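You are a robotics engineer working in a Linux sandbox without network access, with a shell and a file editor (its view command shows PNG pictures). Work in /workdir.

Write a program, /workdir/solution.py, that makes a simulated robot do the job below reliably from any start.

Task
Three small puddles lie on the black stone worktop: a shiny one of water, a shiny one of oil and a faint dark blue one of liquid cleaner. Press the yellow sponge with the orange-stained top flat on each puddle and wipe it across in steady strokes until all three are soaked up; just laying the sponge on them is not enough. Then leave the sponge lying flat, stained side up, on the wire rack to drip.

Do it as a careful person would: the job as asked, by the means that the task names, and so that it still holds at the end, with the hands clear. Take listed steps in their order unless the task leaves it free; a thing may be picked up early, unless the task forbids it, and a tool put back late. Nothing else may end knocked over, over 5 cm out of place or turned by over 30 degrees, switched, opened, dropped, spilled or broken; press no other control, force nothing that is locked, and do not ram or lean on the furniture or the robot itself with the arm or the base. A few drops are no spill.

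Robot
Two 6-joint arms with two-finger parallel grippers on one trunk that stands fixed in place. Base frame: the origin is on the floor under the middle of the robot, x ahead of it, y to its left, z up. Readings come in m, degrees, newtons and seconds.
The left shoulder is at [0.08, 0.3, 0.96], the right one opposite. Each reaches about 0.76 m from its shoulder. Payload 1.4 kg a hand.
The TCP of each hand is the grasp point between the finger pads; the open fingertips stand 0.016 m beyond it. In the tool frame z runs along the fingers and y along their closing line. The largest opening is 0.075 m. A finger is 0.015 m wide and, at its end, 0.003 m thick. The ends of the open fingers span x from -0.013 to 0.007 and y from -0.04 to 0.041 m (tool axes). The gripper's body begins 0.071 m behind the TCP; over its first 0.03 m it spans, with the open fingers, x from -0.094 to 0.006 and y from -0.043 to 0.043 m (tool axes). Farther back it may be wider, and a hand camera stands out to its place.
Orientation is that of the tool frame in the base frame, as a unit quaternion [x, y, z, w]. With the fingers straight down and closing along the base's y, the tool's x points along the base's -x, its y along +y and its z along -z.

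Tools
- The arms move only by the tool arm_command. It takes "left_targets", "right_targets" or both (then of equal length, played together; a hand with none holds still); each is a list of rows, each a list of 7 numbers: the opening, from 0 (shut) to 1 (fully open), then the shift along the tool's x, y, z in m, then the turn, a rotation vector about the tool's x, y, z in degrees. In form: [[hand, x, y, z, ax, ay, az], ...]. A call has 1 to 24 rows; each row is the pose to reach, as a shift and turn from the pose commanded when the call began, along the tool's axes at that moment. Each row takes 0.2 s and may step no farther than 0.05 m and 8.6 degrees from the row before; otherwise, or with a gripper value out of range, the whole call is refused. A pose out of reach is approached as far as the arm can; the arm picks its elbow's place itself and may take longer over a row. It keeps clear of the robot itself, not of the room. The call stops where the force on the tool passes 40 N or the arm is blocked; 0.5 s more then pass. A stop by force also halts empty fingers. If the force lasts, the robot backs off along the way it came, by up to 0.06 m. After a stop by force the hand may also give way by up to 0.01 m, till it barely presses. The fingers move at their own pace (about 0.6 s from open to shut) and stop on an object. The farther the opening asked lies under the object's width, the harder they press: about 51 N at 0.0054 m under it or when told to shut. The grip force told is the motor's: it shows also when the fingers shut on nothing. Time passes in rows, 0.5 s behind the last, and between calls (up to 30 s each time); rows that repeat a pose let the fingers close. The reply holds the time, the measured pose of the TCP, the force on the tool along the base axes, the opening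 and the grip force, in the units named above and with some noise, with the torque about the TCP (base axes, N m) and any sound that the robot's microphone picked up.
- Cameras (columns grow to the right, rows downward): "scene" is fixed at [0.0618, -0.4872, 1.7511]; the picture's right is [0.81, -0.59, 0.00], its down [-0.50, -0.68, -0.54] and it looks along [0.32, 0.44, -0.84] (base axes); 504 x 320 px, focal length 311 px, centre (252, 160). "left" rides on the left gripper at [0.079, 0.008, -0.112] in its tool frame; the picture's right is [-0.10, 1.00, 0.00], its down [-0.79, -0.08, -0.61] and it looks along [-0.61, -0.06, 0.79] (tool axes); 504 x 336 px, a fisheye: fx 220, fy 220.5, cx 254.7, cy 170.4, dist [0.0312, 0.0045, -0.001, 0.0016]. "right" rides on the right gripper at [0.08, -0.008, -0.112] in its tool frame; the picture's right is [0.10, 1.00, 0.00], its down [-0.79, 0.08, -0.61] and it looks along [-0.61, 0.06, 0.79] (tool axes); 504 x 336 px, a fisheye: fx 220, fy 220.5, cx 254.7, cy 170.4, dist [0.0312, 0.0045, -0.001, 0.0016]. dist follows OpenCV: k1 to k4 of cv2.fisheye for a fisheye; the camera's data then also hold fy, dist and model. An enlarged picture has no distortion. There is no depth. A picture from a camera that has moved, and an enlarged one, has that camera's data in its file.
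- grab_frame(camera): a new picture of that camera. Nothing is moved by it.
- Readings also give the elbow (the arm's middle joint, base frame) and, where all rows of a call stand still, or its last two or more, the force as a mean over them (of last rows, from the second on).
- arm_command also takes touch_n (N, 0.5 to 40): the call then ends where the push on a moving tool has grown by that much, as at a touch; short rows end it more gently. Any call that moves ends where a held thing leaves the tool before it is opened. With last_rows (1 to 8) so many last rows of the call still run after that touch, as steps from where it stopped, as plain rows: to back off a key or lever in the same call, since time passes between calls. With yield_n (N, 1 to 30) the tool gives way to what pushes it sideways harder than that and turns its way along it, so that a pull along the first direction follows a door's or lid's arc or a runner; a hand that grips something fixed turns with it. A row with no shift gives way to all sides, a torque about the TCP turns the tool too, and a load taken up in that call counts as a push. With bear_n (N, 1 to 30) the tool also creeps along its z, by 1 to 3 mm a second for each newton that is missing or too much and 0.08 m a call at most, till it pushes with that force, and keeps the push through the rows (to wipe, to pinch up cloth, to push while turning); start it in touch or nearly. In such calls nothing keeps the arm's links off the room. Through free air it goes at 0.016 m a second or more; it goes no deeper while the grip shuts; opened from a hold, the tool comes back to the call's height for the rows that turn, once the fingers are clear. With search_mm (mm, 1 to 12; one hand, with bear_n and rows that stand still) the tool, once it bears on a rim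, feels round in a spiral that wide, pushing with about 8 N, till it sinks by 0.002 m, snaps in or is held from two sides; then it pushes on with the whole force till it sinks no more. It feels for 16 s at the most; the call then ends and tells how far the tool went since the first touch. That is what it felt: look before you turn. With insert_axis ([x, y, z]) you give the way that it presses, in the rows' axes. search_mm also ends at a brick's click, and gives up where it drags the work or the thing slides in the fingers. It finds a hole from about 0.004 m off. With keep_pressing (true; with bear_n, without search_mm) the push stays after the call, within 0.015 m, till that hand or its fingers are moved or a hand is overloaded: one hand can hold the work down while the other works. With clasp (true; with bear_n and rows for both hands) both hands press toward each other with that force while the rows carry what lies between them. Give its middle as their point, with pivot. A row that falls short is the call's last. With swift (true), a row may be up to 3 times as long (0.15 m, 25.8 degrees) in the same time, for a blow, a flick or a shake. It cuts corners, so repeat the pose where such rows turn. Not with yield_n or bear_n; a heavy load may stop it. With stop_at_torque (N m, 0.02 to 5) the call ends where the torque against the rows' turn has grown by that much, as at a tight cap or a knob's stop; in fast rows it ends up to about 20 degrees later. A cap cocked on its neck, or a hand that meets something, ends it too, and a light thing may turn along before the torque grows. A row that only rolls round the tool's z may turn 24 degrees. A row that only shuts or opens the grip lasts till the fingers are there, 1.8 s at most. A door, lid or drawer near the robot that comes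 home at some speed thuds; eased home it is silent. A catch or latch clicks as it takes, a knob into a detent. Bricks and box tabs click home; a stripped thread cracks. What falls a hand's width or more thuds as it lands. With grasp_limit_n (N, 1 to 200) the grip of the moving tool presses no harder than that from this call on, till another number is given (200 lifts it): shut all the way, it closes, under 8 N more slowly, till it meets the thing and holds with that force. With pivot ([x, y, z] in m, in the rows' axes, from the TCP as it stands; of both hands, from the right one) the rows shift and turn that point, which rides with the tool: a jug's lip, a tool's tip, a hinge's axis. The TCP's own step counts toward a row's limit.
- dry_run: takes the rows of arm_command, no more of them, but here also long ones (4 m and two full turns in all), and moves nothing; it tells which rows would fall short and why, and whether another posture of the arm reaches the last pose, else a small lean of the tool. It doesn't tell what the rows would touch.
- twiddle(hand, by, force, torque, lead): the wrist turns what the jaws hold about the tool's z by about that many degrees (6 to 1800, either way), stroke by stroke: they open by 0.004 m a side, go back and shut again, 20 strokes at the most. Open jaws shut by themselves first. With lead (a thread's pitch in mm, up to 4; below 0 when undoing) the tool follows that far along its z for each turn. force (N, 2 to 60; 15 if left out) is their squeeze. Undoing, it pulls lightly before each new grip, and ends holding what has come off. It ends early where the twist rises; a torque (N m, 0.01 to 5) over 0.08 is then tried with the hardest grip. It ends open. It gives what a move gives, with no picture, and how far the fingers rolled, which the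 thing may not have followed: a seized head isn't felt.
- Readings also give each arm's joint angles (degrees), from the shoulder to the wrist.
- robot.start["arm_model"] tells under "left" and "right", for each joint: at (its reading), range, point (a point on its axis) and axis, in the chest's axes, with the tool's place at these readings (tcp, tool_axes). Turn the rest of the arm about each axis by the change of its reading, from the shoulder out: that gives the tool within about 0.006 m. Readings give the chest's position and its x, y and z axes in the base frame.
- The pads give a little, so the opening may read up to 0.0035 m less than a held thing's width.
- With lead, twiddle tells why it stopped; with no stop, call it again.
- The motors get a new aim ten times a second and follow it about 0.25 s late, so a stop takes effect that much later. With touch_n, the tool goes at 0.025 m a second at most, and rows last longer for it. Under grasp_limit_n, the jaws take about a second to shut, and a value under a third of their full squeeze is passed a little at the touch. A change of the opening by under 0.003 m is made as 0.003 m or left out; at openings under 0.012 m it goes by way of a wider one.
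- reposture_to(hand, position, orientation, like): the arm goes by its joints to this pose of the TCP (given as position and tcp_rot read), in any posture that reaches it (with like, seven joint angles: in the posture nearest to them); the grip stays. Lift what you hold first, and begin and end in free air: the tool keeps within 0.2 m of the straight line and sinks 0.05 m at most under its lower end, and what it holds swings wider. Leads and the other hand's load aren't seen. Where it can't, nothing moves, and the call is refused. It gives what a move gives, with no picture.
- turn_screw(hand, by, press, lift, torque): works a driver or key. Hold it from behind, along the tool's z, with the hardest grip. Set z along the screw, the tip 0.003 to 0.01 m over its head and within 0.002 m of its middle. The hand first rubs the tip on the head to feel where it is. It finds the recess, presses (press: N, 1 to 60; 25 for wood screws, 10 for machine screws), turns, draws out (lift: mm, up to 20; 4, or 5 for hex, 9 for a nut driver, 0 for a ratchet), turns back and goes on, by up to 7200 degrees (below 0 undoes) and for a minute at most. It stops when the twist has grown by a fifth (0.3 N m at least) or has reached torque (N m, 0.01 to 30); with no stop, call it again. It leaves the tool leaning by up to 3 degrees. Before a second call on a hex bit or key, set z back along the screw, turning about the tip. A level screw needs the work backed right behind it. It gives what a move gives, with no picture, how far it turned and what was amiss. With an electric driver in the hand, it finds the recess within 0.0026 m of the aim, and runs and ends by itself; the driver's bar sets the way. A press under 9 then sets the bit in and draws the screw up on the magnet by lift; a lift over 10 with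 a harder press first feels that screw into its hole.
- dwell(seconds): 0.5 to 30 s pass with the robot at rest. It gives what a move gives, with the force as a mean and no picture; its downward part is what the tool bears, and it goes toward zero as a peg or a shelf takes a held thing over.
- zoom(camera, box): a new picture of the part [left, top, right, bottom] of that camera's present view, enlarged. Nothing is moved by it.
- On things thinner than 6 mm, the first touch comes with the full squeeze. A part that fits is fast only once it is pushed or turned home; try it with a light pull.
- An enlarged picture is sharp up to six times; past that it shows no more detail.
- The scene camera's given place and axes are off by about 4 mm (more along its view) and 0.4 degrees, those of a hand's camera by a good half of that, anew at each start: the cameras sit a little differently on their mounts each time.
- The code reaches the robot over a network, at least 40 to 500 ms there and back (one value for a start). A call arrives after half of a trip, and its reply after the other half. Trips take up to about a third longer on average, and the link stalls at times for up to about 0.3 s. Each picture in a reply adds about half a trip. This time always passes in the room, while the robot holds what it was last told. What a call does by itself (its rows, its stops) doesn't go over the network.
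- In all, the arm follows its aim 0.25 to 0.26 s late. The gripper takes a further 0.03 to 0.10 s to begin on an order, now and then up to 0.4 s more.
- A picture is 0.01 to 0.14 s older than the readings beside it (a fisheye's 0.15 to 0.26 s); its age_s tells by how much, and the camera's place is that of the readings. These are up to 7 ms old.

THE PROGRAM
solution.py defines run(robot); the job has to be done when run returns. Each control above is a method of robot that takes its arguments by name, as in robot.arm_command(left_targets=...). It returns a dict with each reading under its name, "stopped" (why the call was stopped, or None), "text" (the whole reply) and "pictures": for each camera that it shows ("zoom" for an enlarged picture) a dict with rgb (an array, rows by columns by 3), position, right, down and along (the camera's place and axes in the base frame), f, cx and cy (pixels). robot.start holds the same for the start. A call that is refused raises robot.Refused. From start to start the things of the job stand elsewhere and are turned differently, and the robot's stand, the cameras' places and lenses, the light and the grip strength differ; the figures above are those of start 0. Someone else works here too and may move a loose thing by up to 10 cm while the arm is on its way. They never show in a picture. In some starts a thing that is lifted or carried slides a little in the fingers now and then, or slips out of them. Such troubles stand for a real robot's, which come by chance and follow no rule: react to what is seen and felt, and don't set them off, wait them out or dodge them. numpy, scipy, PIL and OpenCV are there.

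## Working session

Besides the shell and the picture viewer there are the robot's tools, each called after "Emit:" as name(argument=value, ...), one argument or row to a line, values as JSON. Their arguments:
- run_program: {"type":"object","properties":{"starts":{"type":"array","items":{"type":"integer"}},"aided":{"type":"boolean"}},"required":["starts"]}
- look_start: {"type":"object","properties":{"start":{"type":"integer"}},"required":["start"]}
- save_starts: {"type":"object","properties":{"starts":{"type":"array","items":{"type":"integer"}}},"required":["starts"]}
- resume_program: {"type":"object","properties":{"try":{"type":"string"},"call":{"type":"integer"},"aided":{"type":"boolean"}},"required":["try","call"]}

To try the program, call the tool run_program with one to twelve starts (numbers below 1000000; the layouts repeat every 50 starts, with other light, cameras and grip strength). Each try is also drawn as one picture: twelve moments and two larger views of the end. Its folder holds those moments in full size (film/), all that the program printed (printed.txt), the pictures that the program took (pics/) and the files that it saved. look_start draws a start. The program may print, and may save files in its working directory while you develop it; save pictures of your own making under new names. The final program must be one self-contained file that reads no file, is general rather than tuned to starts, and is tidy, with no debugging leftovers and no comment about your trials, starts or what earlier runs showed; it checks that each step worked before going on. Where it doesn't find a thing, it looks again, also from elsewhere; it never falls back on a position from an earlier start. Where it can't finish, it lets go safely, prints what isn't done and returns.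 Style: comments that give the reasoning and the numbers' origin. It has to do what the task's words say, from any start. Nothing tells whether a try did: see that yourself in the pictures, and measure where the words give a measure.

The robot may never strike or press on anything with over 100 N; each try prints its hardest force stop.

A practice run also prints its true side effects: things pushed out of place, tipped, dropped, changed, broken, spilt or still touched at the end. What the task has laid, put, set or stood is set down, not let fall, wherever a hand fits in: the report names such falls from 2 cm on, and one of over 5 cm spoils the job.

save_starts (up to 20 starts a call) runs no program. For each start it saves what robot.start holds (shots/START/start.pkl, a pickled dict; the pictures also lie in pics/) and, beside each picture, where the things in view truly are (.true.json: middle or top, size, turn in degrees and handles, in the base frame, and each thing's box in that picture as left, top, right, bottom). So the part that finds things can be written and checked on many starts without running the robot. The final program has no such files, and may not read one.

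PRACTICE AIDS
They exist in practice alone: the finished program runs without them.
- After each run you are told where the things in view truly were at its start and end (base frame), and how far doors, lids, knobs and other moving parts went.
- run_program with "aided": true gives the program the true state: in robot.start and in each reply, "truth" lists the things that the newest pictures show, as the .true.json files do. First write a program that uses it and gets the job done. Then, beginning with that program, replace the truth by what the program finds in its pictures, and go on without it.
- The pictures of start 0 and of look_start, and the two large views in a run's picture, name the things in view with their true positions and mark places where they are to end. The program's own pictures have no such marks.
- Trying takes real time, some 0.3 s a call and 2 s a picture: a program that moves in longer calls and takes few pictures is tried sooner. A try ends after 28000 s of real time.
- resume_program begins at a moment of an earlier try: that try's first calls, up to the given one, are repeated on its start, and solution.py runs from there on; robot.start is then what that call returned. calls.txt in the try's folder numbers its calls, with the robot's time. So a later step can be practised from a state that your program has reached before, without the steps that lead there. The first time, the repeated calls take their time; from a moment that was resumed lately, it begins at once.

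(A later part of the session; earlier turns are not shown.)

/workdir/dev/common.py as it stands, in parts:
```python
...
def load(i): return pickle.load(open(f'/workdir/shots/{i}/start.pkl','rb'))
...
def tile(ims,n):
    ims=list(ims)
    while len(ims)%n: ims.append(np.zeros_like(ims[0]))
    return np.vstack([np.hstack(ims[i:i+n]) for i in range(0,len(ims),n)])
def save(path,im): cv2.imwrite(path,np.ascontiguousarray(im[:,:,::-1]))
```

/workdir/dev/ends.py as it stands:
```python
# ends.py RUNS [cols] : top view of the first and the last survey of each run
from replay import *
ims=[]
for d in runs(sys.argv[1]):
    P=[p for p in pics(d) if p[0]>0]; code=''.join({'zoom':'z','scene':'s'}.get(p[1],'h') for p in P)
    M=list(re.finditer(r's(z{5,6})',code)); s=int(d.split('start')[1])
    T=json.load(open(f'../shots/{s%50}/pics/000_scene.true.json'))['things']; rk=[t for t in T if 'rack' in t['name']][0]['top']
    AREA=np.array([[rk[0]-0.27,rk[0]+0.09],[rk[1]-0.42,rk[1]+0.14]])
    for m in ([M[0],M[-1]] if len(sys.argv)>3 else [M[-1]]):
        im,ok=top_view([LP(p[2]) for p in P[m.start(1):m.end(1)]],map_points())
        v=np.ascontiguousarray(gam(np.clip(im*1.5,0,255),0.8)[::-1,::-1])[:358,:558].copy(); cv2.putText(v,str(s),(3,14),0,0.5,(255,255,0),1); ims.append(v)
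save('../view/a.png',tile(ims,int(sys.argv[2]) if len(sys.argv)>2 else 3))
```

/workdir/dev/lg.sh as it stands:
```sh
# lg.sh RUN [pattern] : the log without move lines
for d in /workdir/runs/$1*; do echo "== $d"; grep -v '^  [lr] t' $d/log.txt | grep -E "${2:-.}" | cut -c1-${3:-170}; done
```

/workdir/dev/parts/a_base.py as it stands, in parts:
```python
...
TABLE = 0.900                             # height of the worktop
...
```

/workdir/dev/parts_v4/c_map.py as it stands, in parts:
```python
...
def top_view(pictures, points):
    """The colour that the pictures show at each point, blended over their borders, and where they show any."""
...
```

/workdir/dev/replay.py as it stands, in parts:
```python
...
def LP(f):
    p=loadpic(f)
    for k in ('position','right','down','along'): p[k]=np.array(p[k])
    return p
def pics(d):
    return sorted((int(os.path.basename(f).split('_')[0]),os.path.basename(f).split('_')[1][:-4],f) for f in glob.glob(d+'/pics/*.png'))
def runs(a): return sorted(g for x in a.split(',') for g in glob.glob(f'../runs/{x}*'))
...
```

View /workdir/view/a.png

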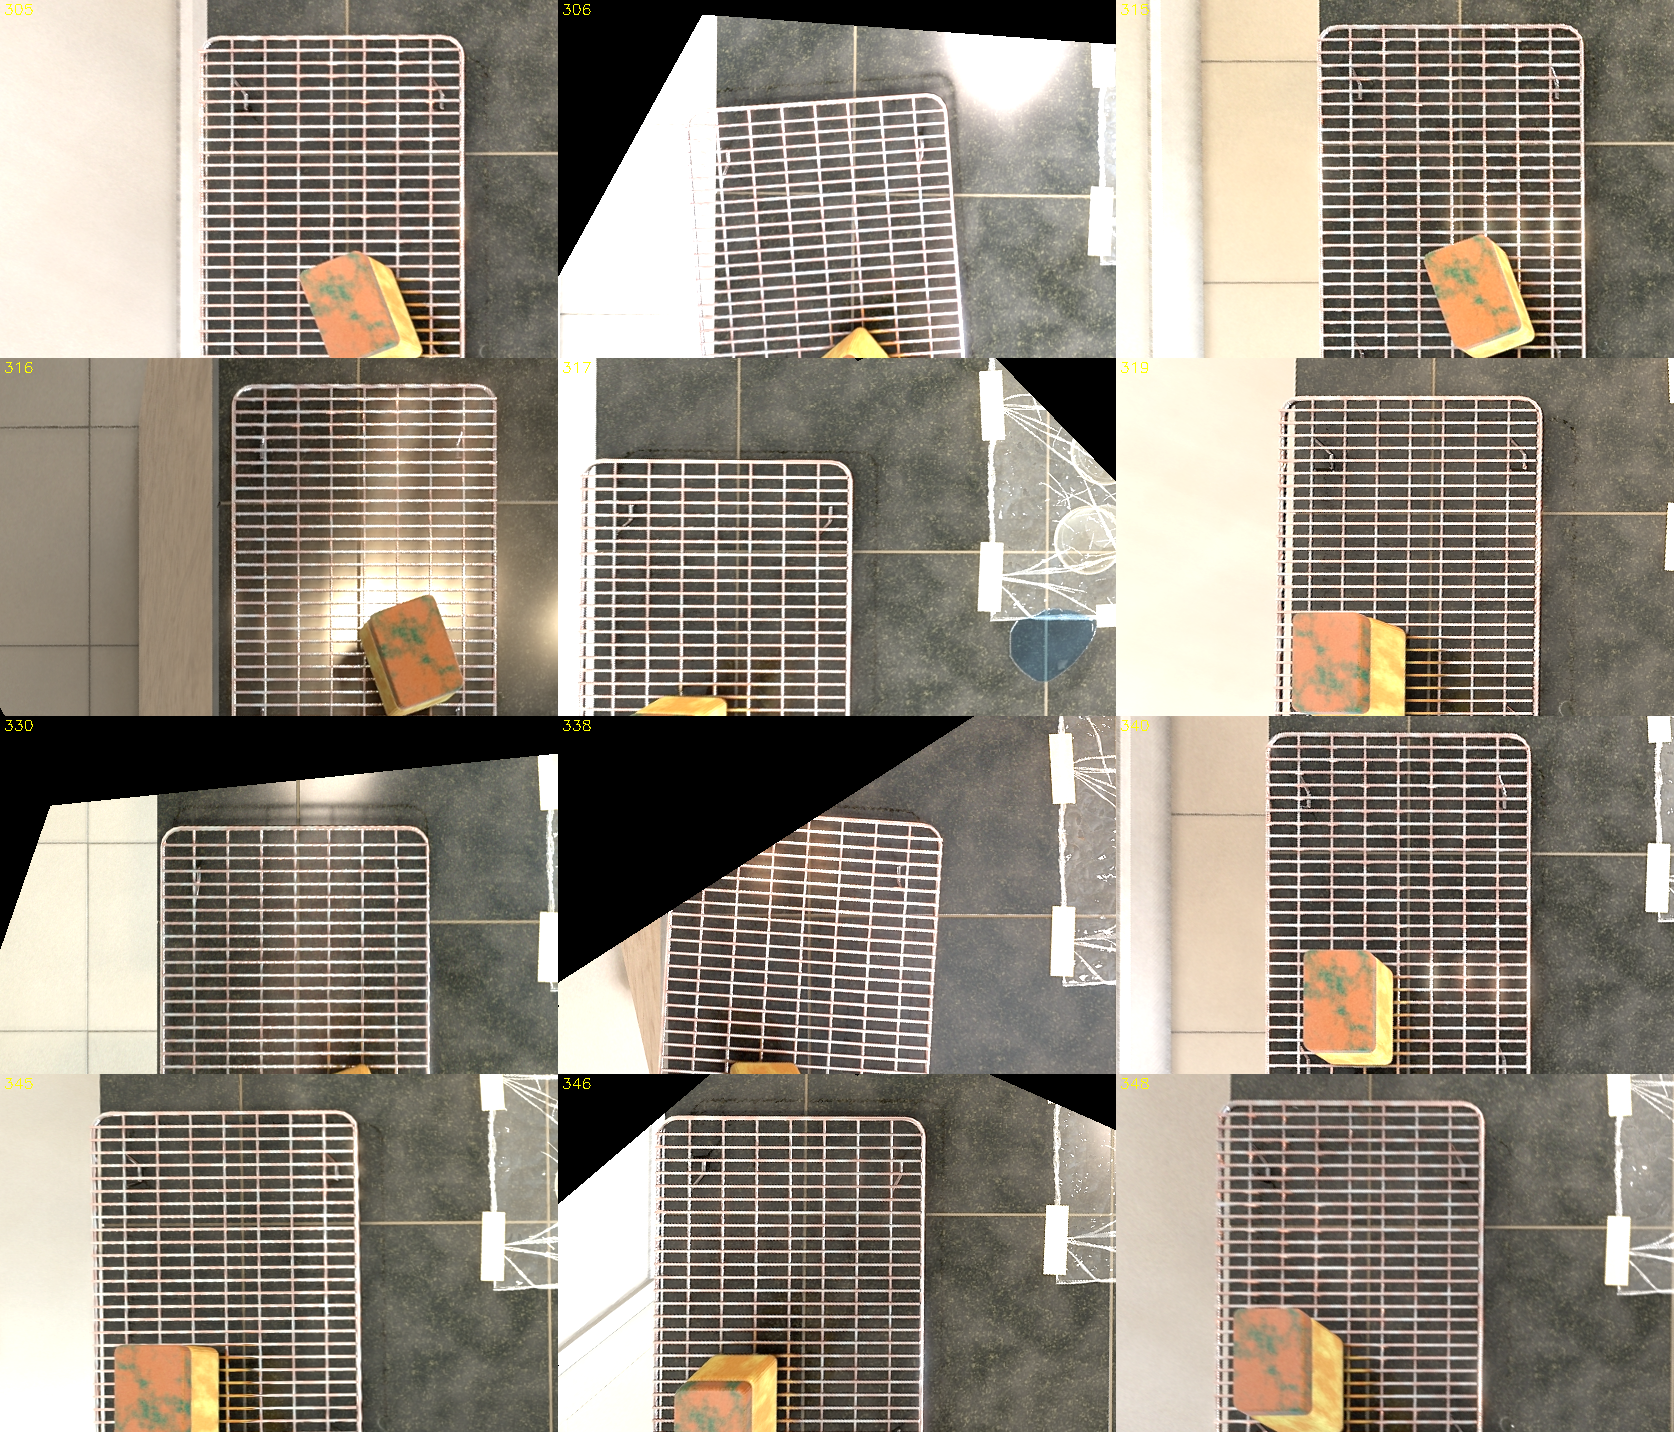

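```bash
cd /workdir/dev; sed -i 's/^from replay import \*/from replay import *\nimport replay/; s/    AREA=np.array/    replay.AREA=np.array/' ends.py; python ends.py 032 3
```

```text
(no output)
```

View /workdir/view/a.png

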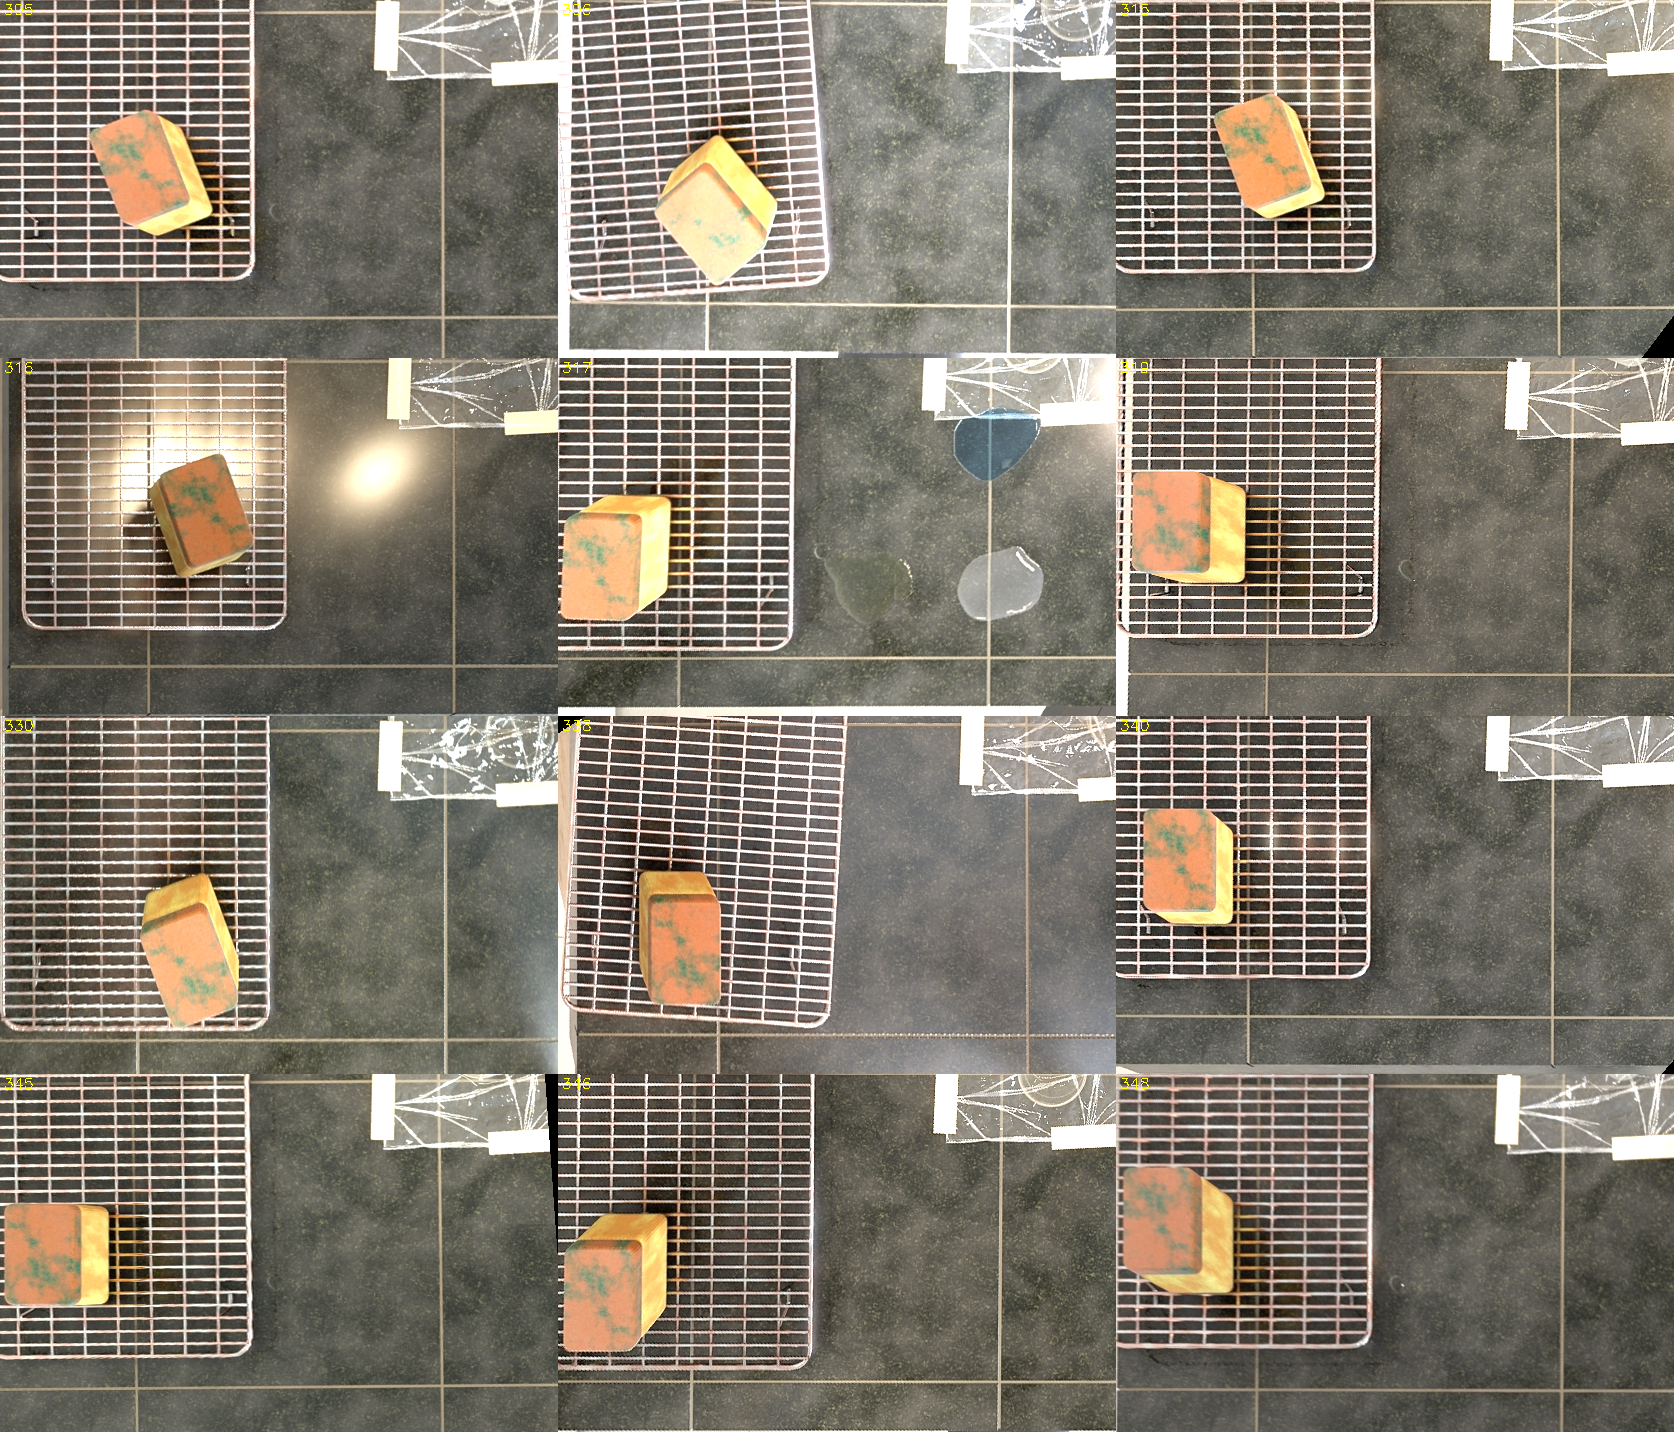

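```bash
cd /workdir/dev; cat > t_ring.py <<'E'
from replay import *
ims=[]
for d in runs(sys.argv[1]):
    P=[p for p in pics(d) if p[0]>0]; code=''.join({'zoom':'z','scene':'s'}.get(p[1],'h') for p in P)
    s=int(d.split('start')[1]); T=json.load(open(f'../shots/{s%50}/pics/000_scene.true.json'))['things']; rk=[t for t in T if 'rack' in t['name']][0]['top']
    H=list(re.finditer(r'h(zz)(?!z)',code)); M=list(re.finditer(r's(z{5,6})',code))
    xs,ys=np.arange(rk[0]-0.21,rk[0]-0.05,0.0004),np.arange(rk[1]-0.26,rk[1]-0.10,0.0004)
    pts=np.stack([*np.meshgrid(xs,ys,indexing='ij'),np.full((len(xs),len(ys)),TABLE)],-1)[:400,:400]
    for m in (M[0],M[-1],H[0],H[-1]):
        im,ok=top_view([LP(p[2]) for p in P[m.start(1):m.end(1)]],pts)
        med=np.median(im[ok]) if ok.any() else 1
        v=np.ascontiguousarray(np.clip((im-med)*2.2*90/med+110,0,255).astype(np.uint8)[::-1,::-1]); cv2.putText(v,str(s),(3,14),0,0.5,(255,255,0),1); ims.append(v)
save('../view/a.png',tile(ims,4))
E
python t_ring.py 032_start305,032_start319,032_start348
```

```text
(no output)
```

View /workdir/view/a.png

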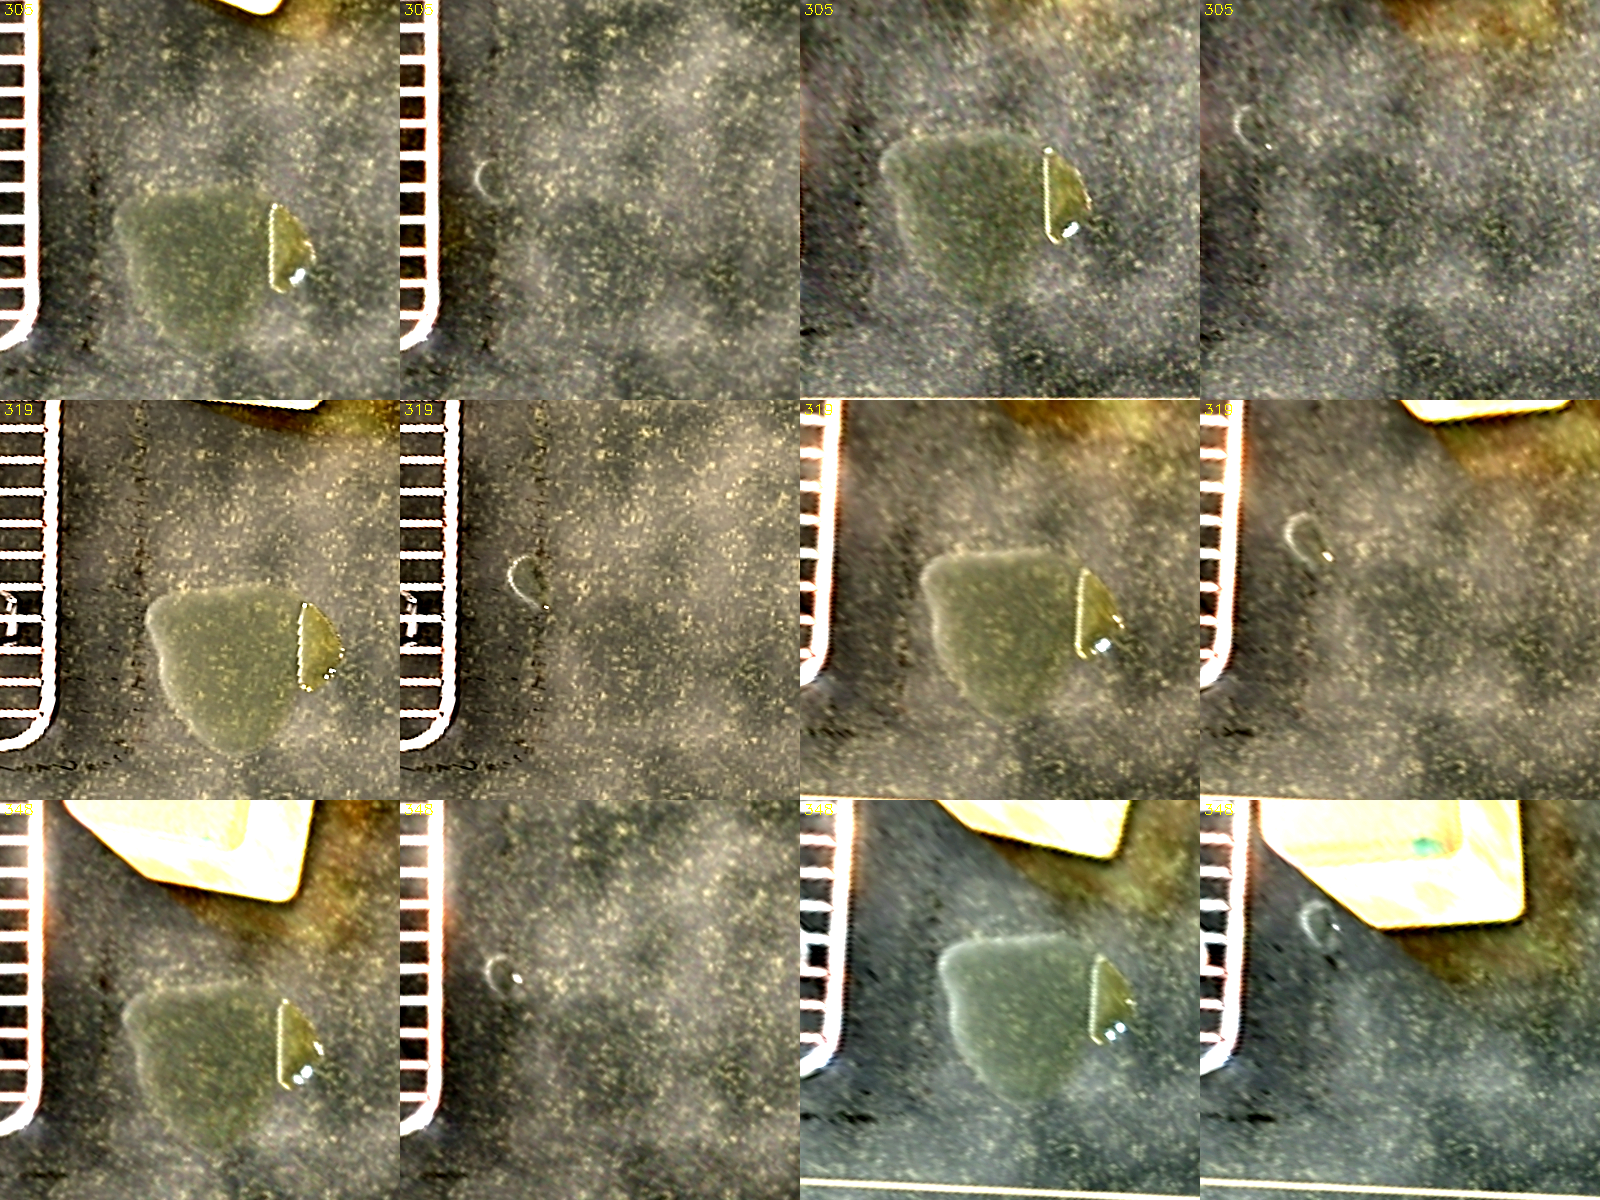

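```bash
cd /workdir/dev; cat > t_ring2.py <<'E'
from replay import *
ims=[]
for d in runs(sys.argv[1]):
    P=[p for p in pics(d) if p[0]>0]; code=''.join({'zoom':'z','scene':'s'}.get(p[1],'h') for p in P)
    s=int(d.split('start')[1]); T=json.load(open(f'../shots/{s%50}/pics/000_scene.true.json'))['things']
    H=list(re.finditer(r'h(zz)(?!z)',code)); M=list(re.finditer(r's(z{5,6})',code))
    rk=[t for t in T if 'rack' in t['name']][0]['top']
    xs,ys=np.arange(rk[0]-0.2,rk[0]-0.04,0.0006),np.arange(rk[1]-0.27,rk[1]-0.11,0.0006)
    pts=np.stack([*np.meshgrid(xs,ys,indexing='ij'),np.full((len(xs),len(ys)),TABLE)],-1)[:266,:266]
    for m in ((M[-1],H[-1]) if H else ()):
        im,ok=top_view([LP(p[2]) for p in P[m.start(1):m.end(1)]],pts)
        med=np.median(im[ok]) if ok.any() else 1
        v=np.ascontiguousarray(np.clip((im-med)*2.2*90/med+110,0,255).astype(np.uint8)[::-1,::-1]); cv2.putText(v,str(s),(3,14),0,0.5,(255,255,0),1); ims.append(v)
save('../view/a.png',tile(ims,6))
E
python t_ring2.py 025,026,032
```

```text
(no output)
```

View /workdir/view/a.png

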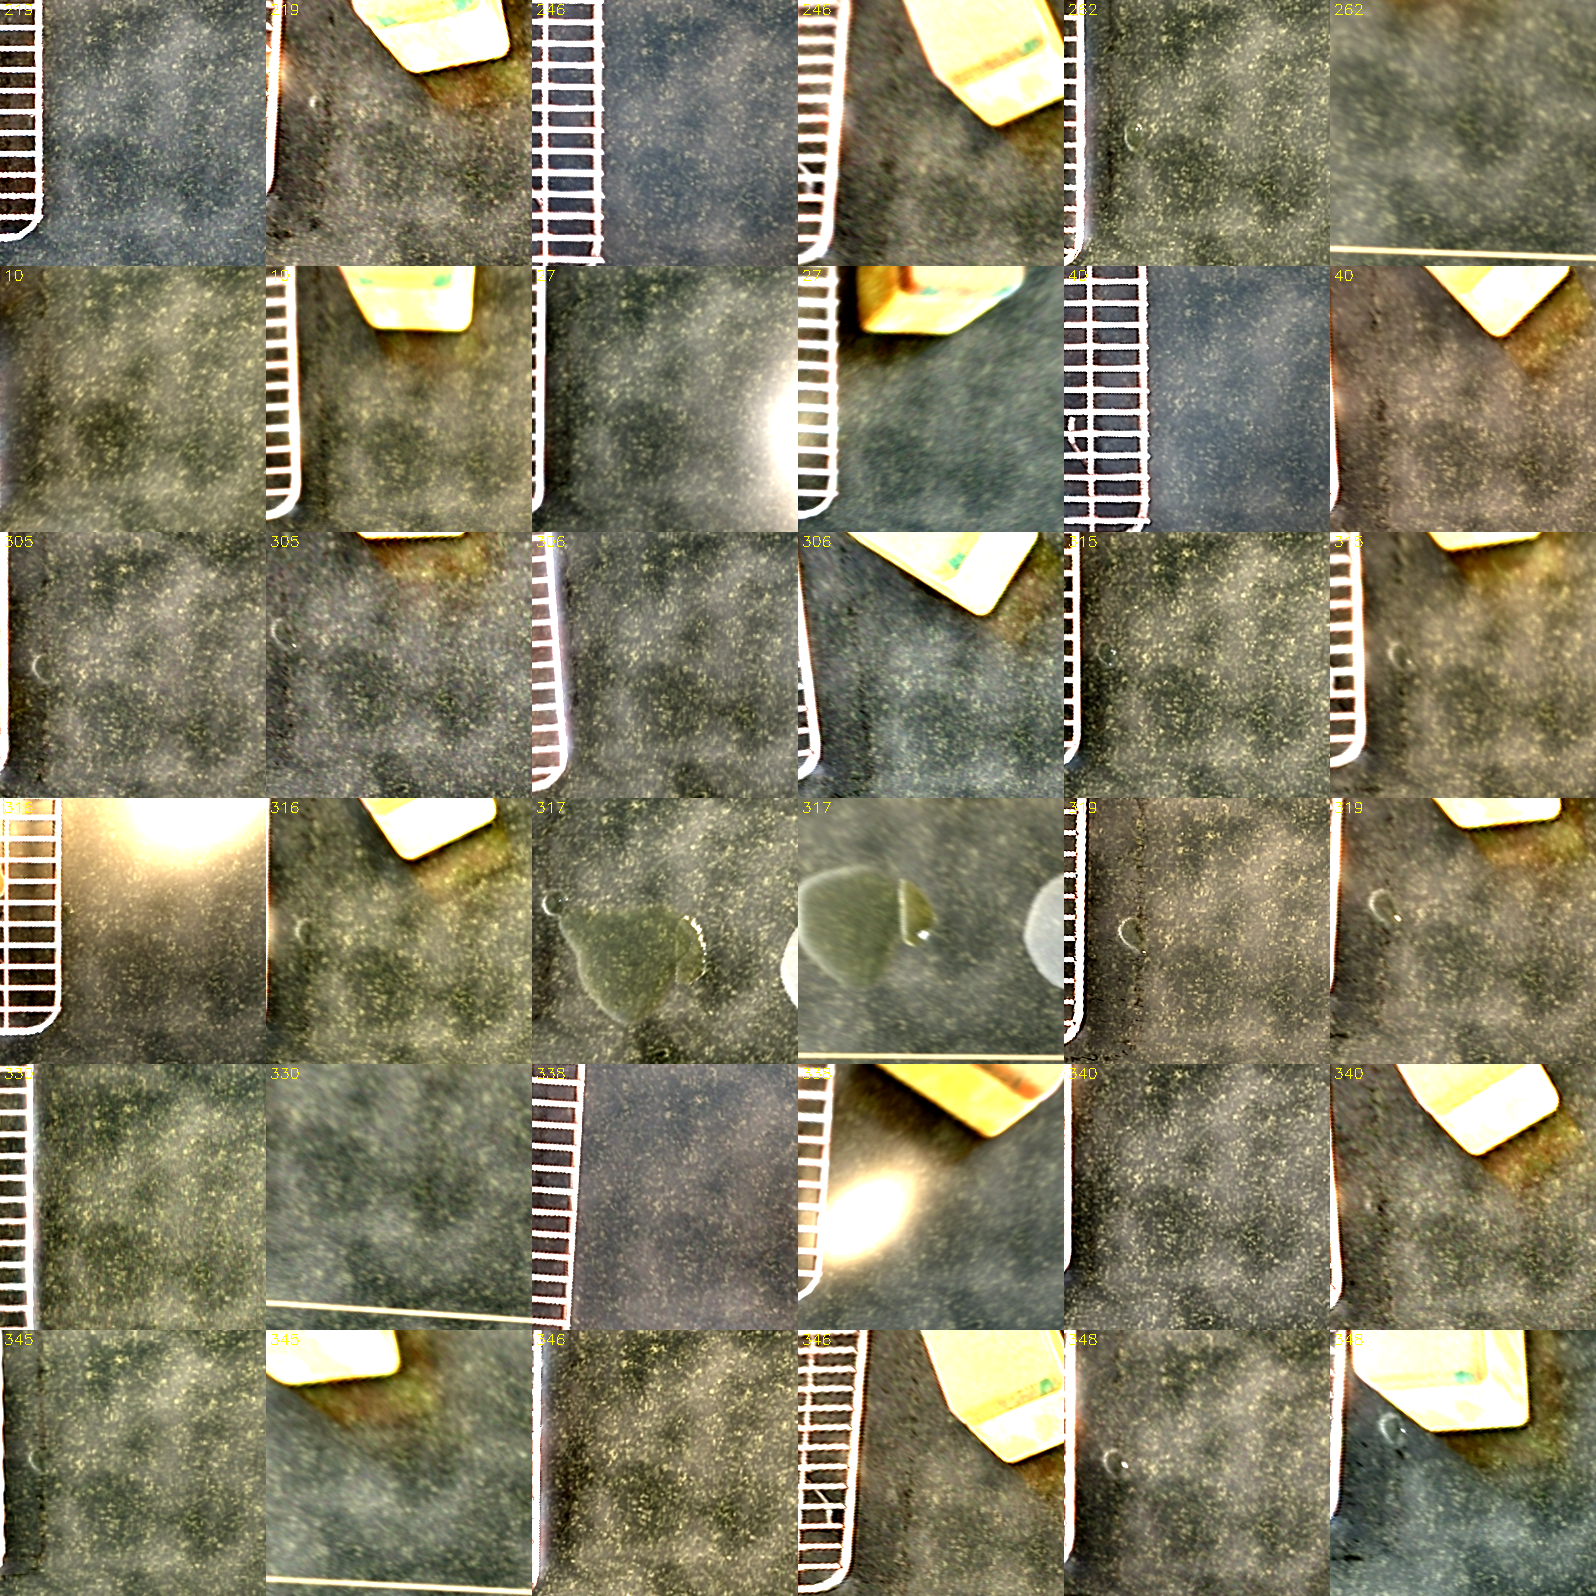

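```bash
cd /workdir/dev; for s in 305 319 348 346 306; do sh lg.sh 032_start$s 'puddle oil|stroked|gripped|rack \[' 170 | uniq | awk '!/^rack/ || !r++' | head -16; done
```

```text
== /workdir/runs/032_start305
rack [0.6419, 0.1065, 0.918] 0.0432 0.5488
puddle oil [(0, 0.064, [0.454, -0.024], [0.071, 0.079]), (1, 0.067, [0.454, -0.028], [0.064, 0.08])]
gripped 0.0344 9.9 [0.008, -0.0014, 0.0022]
stroked [0.6324, -0.118, 0.917] [0.6325, -0.219, 0.917] [0.0002, -0.0021, -0.0025]
stroked [0.581, -0.2309, 0.917] [0.47, -0.231, 0.917] [0.0056, -0.0073, -0.0034]
stroked [0.581, -0.2029, 0.917] [0.47, -0.203, 0.917] [0.0023, 0.0059, -0.004]
stroked [0.581, -0.1749, 0.917] [0.47, -0.175, 0.917] [0.0007, -0.0012, -0.004]
stroked [0.578, -0.1079, 0.917] [0.472, -0.108, 0.917] [-0.0041, 0.0043, -0.0038]
stroked [0.578, -0.0849, 0.917] [0.472, -0.085, 0.917] [0.0001, -0.001, -0.0041]
stroked [0.578, -0.0619, 0.917] [0.472, -0.062, 0.917] [-0.0041, 0.0022, -0.0039]
stroked [0.644, -0.262, 0.917] [0.544, -0.2621, 0.917] [0.0065, -0.0056, -0.0027]
stroked [0.644, -0.2267, 0.917] [0.544, -0.2267, 0.917] [-0.0032, -0.0001, -0.003]
stroked [0.644, -0.1913, 0.917] [0.544, -0.1914, 0.917] [0.0039, -0.0003, -0.0033]
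stroked [0.644, -0.156, 0.917] [0.544, -0.1561, 0.917] [-0.0056, 0.0006, -0.0032]
stroked [0.581, -0.2439, 0.917] [0.445, -0.244, 0.917] [0.0068, -0.0018, -0.004]
== /workdir/runs/032_start319
rack [0.6418, 0.1396, 0.918] 0.1011 0.4848
puddle oil [(0, 0.07, [0.455, -0.024], [0.067, 0.063]), (1, 0.048, [0.455, -0.025], [0.063, 0.073])]
gripped 0.0338 8.1 [0.0068, 0.0135, 0.0013]
stroked [0.6303, -0.083, 0.917] [0.6305, -0.183, 0.917] [0.0013, -0.0001, -0.0023]
stroked [0.5821, -0.1909, 0.917] [0.4721, -0.1911, 0.917] [0.0078, -0.0045, -0.0031]
stroked [0.582, -0.1639, 0.917] [0.472, -0.1641, 0.917] [0.0005, 0.0072, -0.0029]
stroked [0.582, -0.1369, 0.917] [0.472, -0.1371, 0.917] [-0.0011, -0.0014, -0.0029]
stroked [0.577, -0.0698, 0.917] [0.475, -0.07, 0.917] [-0.0029, 0.0018, -0.0019]
stroked [0.577, -0.0498, 0.917] [0.475, -0.05, 0.917] [-0.0005, 0.0002, -0.0016]
stroked [0.577, -0.0298, 0.917] [0.475, -0.03, 0.917] [-0.0016, -0.001, -0.0013]
stroked [0.6411, -0.226, 0.917] [0.5411, -0.2262, 0.917] [0.0062, -0.0042, -0.0035]
stroked [0.641, -0.1913, 0.917] [0.541, -0.1915, 0.917] [-0.0016, 0.0013, -0.003]
stroked [0.641, -0.1567, 0.917] [0.541, -0.1569, 0.917] [-0.0007, 0.0002, -0.0026]
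stroked [0.6409, -0.122, 0.917] [0.5409, -0.1222, 0.917] [-0.0014, 0.0014, -0.0021]
stroked [0.5821, -0.2039, 0.917] [0.4471, -0.2041, 0.917] [0.0049, -0.0001, -0.0033]
== /workdir/runs/032_start348
rack [0.6431, 0.2017, 0.918] -0.9143 0.5243
puddle oil [(0, 0.066, [0.456, -0.024], [0.076, 0.077]), (1, 0.059, [0.457, -0.028], [0.068, 0.072])]
gripped 0.0345 9.2 [0.0091, 0.0036, 0.002]
stroked [0.6344, -0.0227, 0.917] [0.6328, -0.1249, 0.917] [-0.0026, 0.002, -0.0025]
stroked [0.5835, -0.1344, 0.917] [0.4714, -0.1326, 0.917] [-0.0127, -0.0043, -0.0005]
stroked [0.5839, -0.1074, 0.917] [0.4718, -0.1056, 0.917] [0.0152, 0.0032, -0.0036]
stroked [0.5843, -0.0804, 0.917] [0.4722, -0.0786, 0.917] [-0.0025, 0.0023, -0.003]
stroked [0.5846, -0.0106, 0.917] [0.4735, -0.0088, 0.917] [-0.0046, -0.0016, -0.0012]
stroked [0.585, 0.0114, 0.917] [0.4738, 0.0132, 0.917] [-0.0006, 0.0002, -0.0007]
stroked [0.5853, 0.0334, 0.917] [0.4742, 0.0352, 0.917] [-0.0006, -0.0007, -0.0001]
stroked [0.6434, -0.1681, 0.917] [0.5434, -0.1665, 0.917] [0.0066, -0.0002, -0.0039]
stroked [0.6439, -0.1327, 0.917] [0.5439, -0.1311, 0.917] [-0.0013, -0.0013, -0.0034]
stroked [0.6445, -0.0974, 0.917] [0.5445, -0.0958, 0.917] [-0.0031, 0.0002, -0.0021]
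stroked [0.645, -0.0621, 0.917] [0.5451, -0.0605, 0.917] [-0.0023, -0.0023, -0.0021]
stroked [0.5832, -0.1474, 0.917] [0.4462, -0.1452, 0.917] [0.0076, 0.0054, -0.0044]
== /workdir/runs/032_start346
rack [0.6603, 0.21, 0.918] -0.3784 0.5001
puddle oil [(0, 0.102, [0.444, -0.028], [0.063, 0.077]), (1, 0.052, [0.445, -0.03], [0.066, 0.075])]
gripped 0.0359 7.9 [0.0012, -0.0079, -0.0092]
stroked [0.6446, -0.0179, 0.917] [0.6439, -0.122, 0.917] [0.0038, 0.0058, -0.0024]
stroked [0.5918, -0.1326, 0.917] [0.4797, -0.1318, 0.917] [0.0091, -0.0033, -0.003]
stroked [0.592, -0.1036, 0.917] [0.4799, -0.1028, 0.917] [-0.0002, 0.0085, -0.002]
stroked [0.5922, -0.0746, 0.917] [0.4801, -0.0738, 0.917] [0.0014, -0.0029, -0.0014]
stroked [0.5859, -0.0046, 0.917] [0.4848, -0.0039, 0.917] [-0.0044, 0.0021, 0.0008]
stroked [0.5861, 0.0174, 0.917] [0.4849, 0.0181, 0.917] [-0.0026, -0.0018, 0.0023]
stroked [0.5862, 0.0394, 0.917] [0.4851, 0.0401, 0.917] [0.001, 0.0001, 0.0025]
stroked [0.6557, -0.1651, 0.917] [0.5557, -0.1644, 0.917] [0.0037, -0.0034, -0.0028]
stroked [0.6559, -0.1291, 0.917] [0.5559, -0.1284, 0.917] [0.0009, 0.0017, -0.0023]
stroked [0.6562, -0.0931, 0.917] [0.5562, -0.0924, 0.917] [-0.0039, -0.0002, -0.0011]
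stroked [0.6564, -0.0571, 0.917] [0.5564, -0.0564, 0.917] [-0.0002, 0.0001, -0.0005]
stroked [0.5917, -0.1456, 0.917] [0.4546, -0.1447, 0.917] [0.0037, 0.0023, -0.0026]
== /workdir/runs/032_start306
rack [0.6037, 0.1781, 0.918] 4.5564 0.476
puddle oil [(0, 0.087, [0.449, -0.039], [0.059, 0.087]), (1, 0.062, [0.45, -0.039], [0.071, 0.079])]
gripped 0.0341 9.1 [-0.0032, -0.0131, -0.0005]
stroked [0.5827, -0.0618, 0.917] [0.5911, -0.1667, 0.917] [-0.0002, 0.0, -0.006]
stroked [0.5384, -0.0418, 0.917] [0.4336, -0.0502, 0.917] [0.0035, 0.0029, -0.0063]
stroked [0.5366, -0.0189, 0.917] [0.4318, -0.0272, 0.917] [0.0021, 0.0023, -0.0065]
stroked [0.5348, 0.004, 0.917] [0.43, -0.0043, 0.917] [-0.0018, 0.0004, -0.0057]
stroked [0.5431, -0.1704, 0.917] [0.4311, -0.1793, 0.917] [0.0034, -0.0067, -0.0073]
stroked [0.5408, -0.1405, 0.917] [0.4287, -0.1494, 0.917] [0.003, 0.0032, -0.0075]
stroked [0.5384, -0.1106, 0.917] [0.4263, -0.1195, 0.917] [-0.0048, -0.0, -0.0066]
stroked [0.605, -0.2087, 0.917] [0.5053, -0.2167, 0.917] [0.003, -0.0065, -0.0068]
stroked [0.602, -0.1722, 0.917] [0.5024, -0.1801, 0.917] [-0.0, 0.0024, -0.0071]
stroked [0.5991, -0.1356, 0.917] [0.4994, -0.1436, 0.917] [-0.0044, 0.0005, -0.0062]
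stroked [0.5962, -0.0991, 0.917] [0.4965, -0.107, 0.917] [0.0, 0.0013, -0.0067]
stroked [0.5395, -0.0548, 0.917] [0.4097, -0.0651, 0.917] [0.0003, 0.0061, -0.0071]
```

```bash
cd /workdir/dev; cat > t_ring3.py <<'E'
from replay import *
ims=[]
for d in runs(sys.argv[1]):
    clock={int(l.split()[0]):l.split()[1] for l in open(d+'/calls.txt') if l.split()[0].isdigit()}
    P=[p for p in pics(d) if p[0]>0]; code=''.join({'zoom':'z','scene':'s'}.get(p[1],'h') for p in P)
    s=int(d.split('start')[1]); T=json.load(open(f'../shots/{s%50}/pics/000_scene.true.json'))['things']
    M=list(re.finditer(r's(z{5,6})',code))
    rk=[t for t in T if 'rack' in t['name']][0]['top']
    xs,ys=np.arange(rk[0]-0.2,rk[0]-0.04,0.0006),np.arange(rk[1]-0.27,rk[1]-0.11,0.0006)
    pts=np.stack([*np.meshgrid(xs,ys,indexing='ij'),np.full((len(xs),len(ys)),TABLE)],-1)[:266,:266]
    for m in M:
        im,ok=top_view([LP(p[2]) for p in P[m.start(1):m.end(1)]],pts)
        med=np.median(im[ok]) if ok.any() else 1
        v=np.ascontiguousarray(np.clip((im-med)*2.2*90/med+110,0,255).astype(np.uint8)[::-1,::-1]); cv2.putText(v,f'{s} {clock.get(P[m.start()][0])}',(3,14),0,0.5,(255,255,0),1); ims.append(v)
save('../view/a.png',tile(ims,6))
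E
python t_ring3.py 032_start317,032_start348
```

```text
(no output)
```

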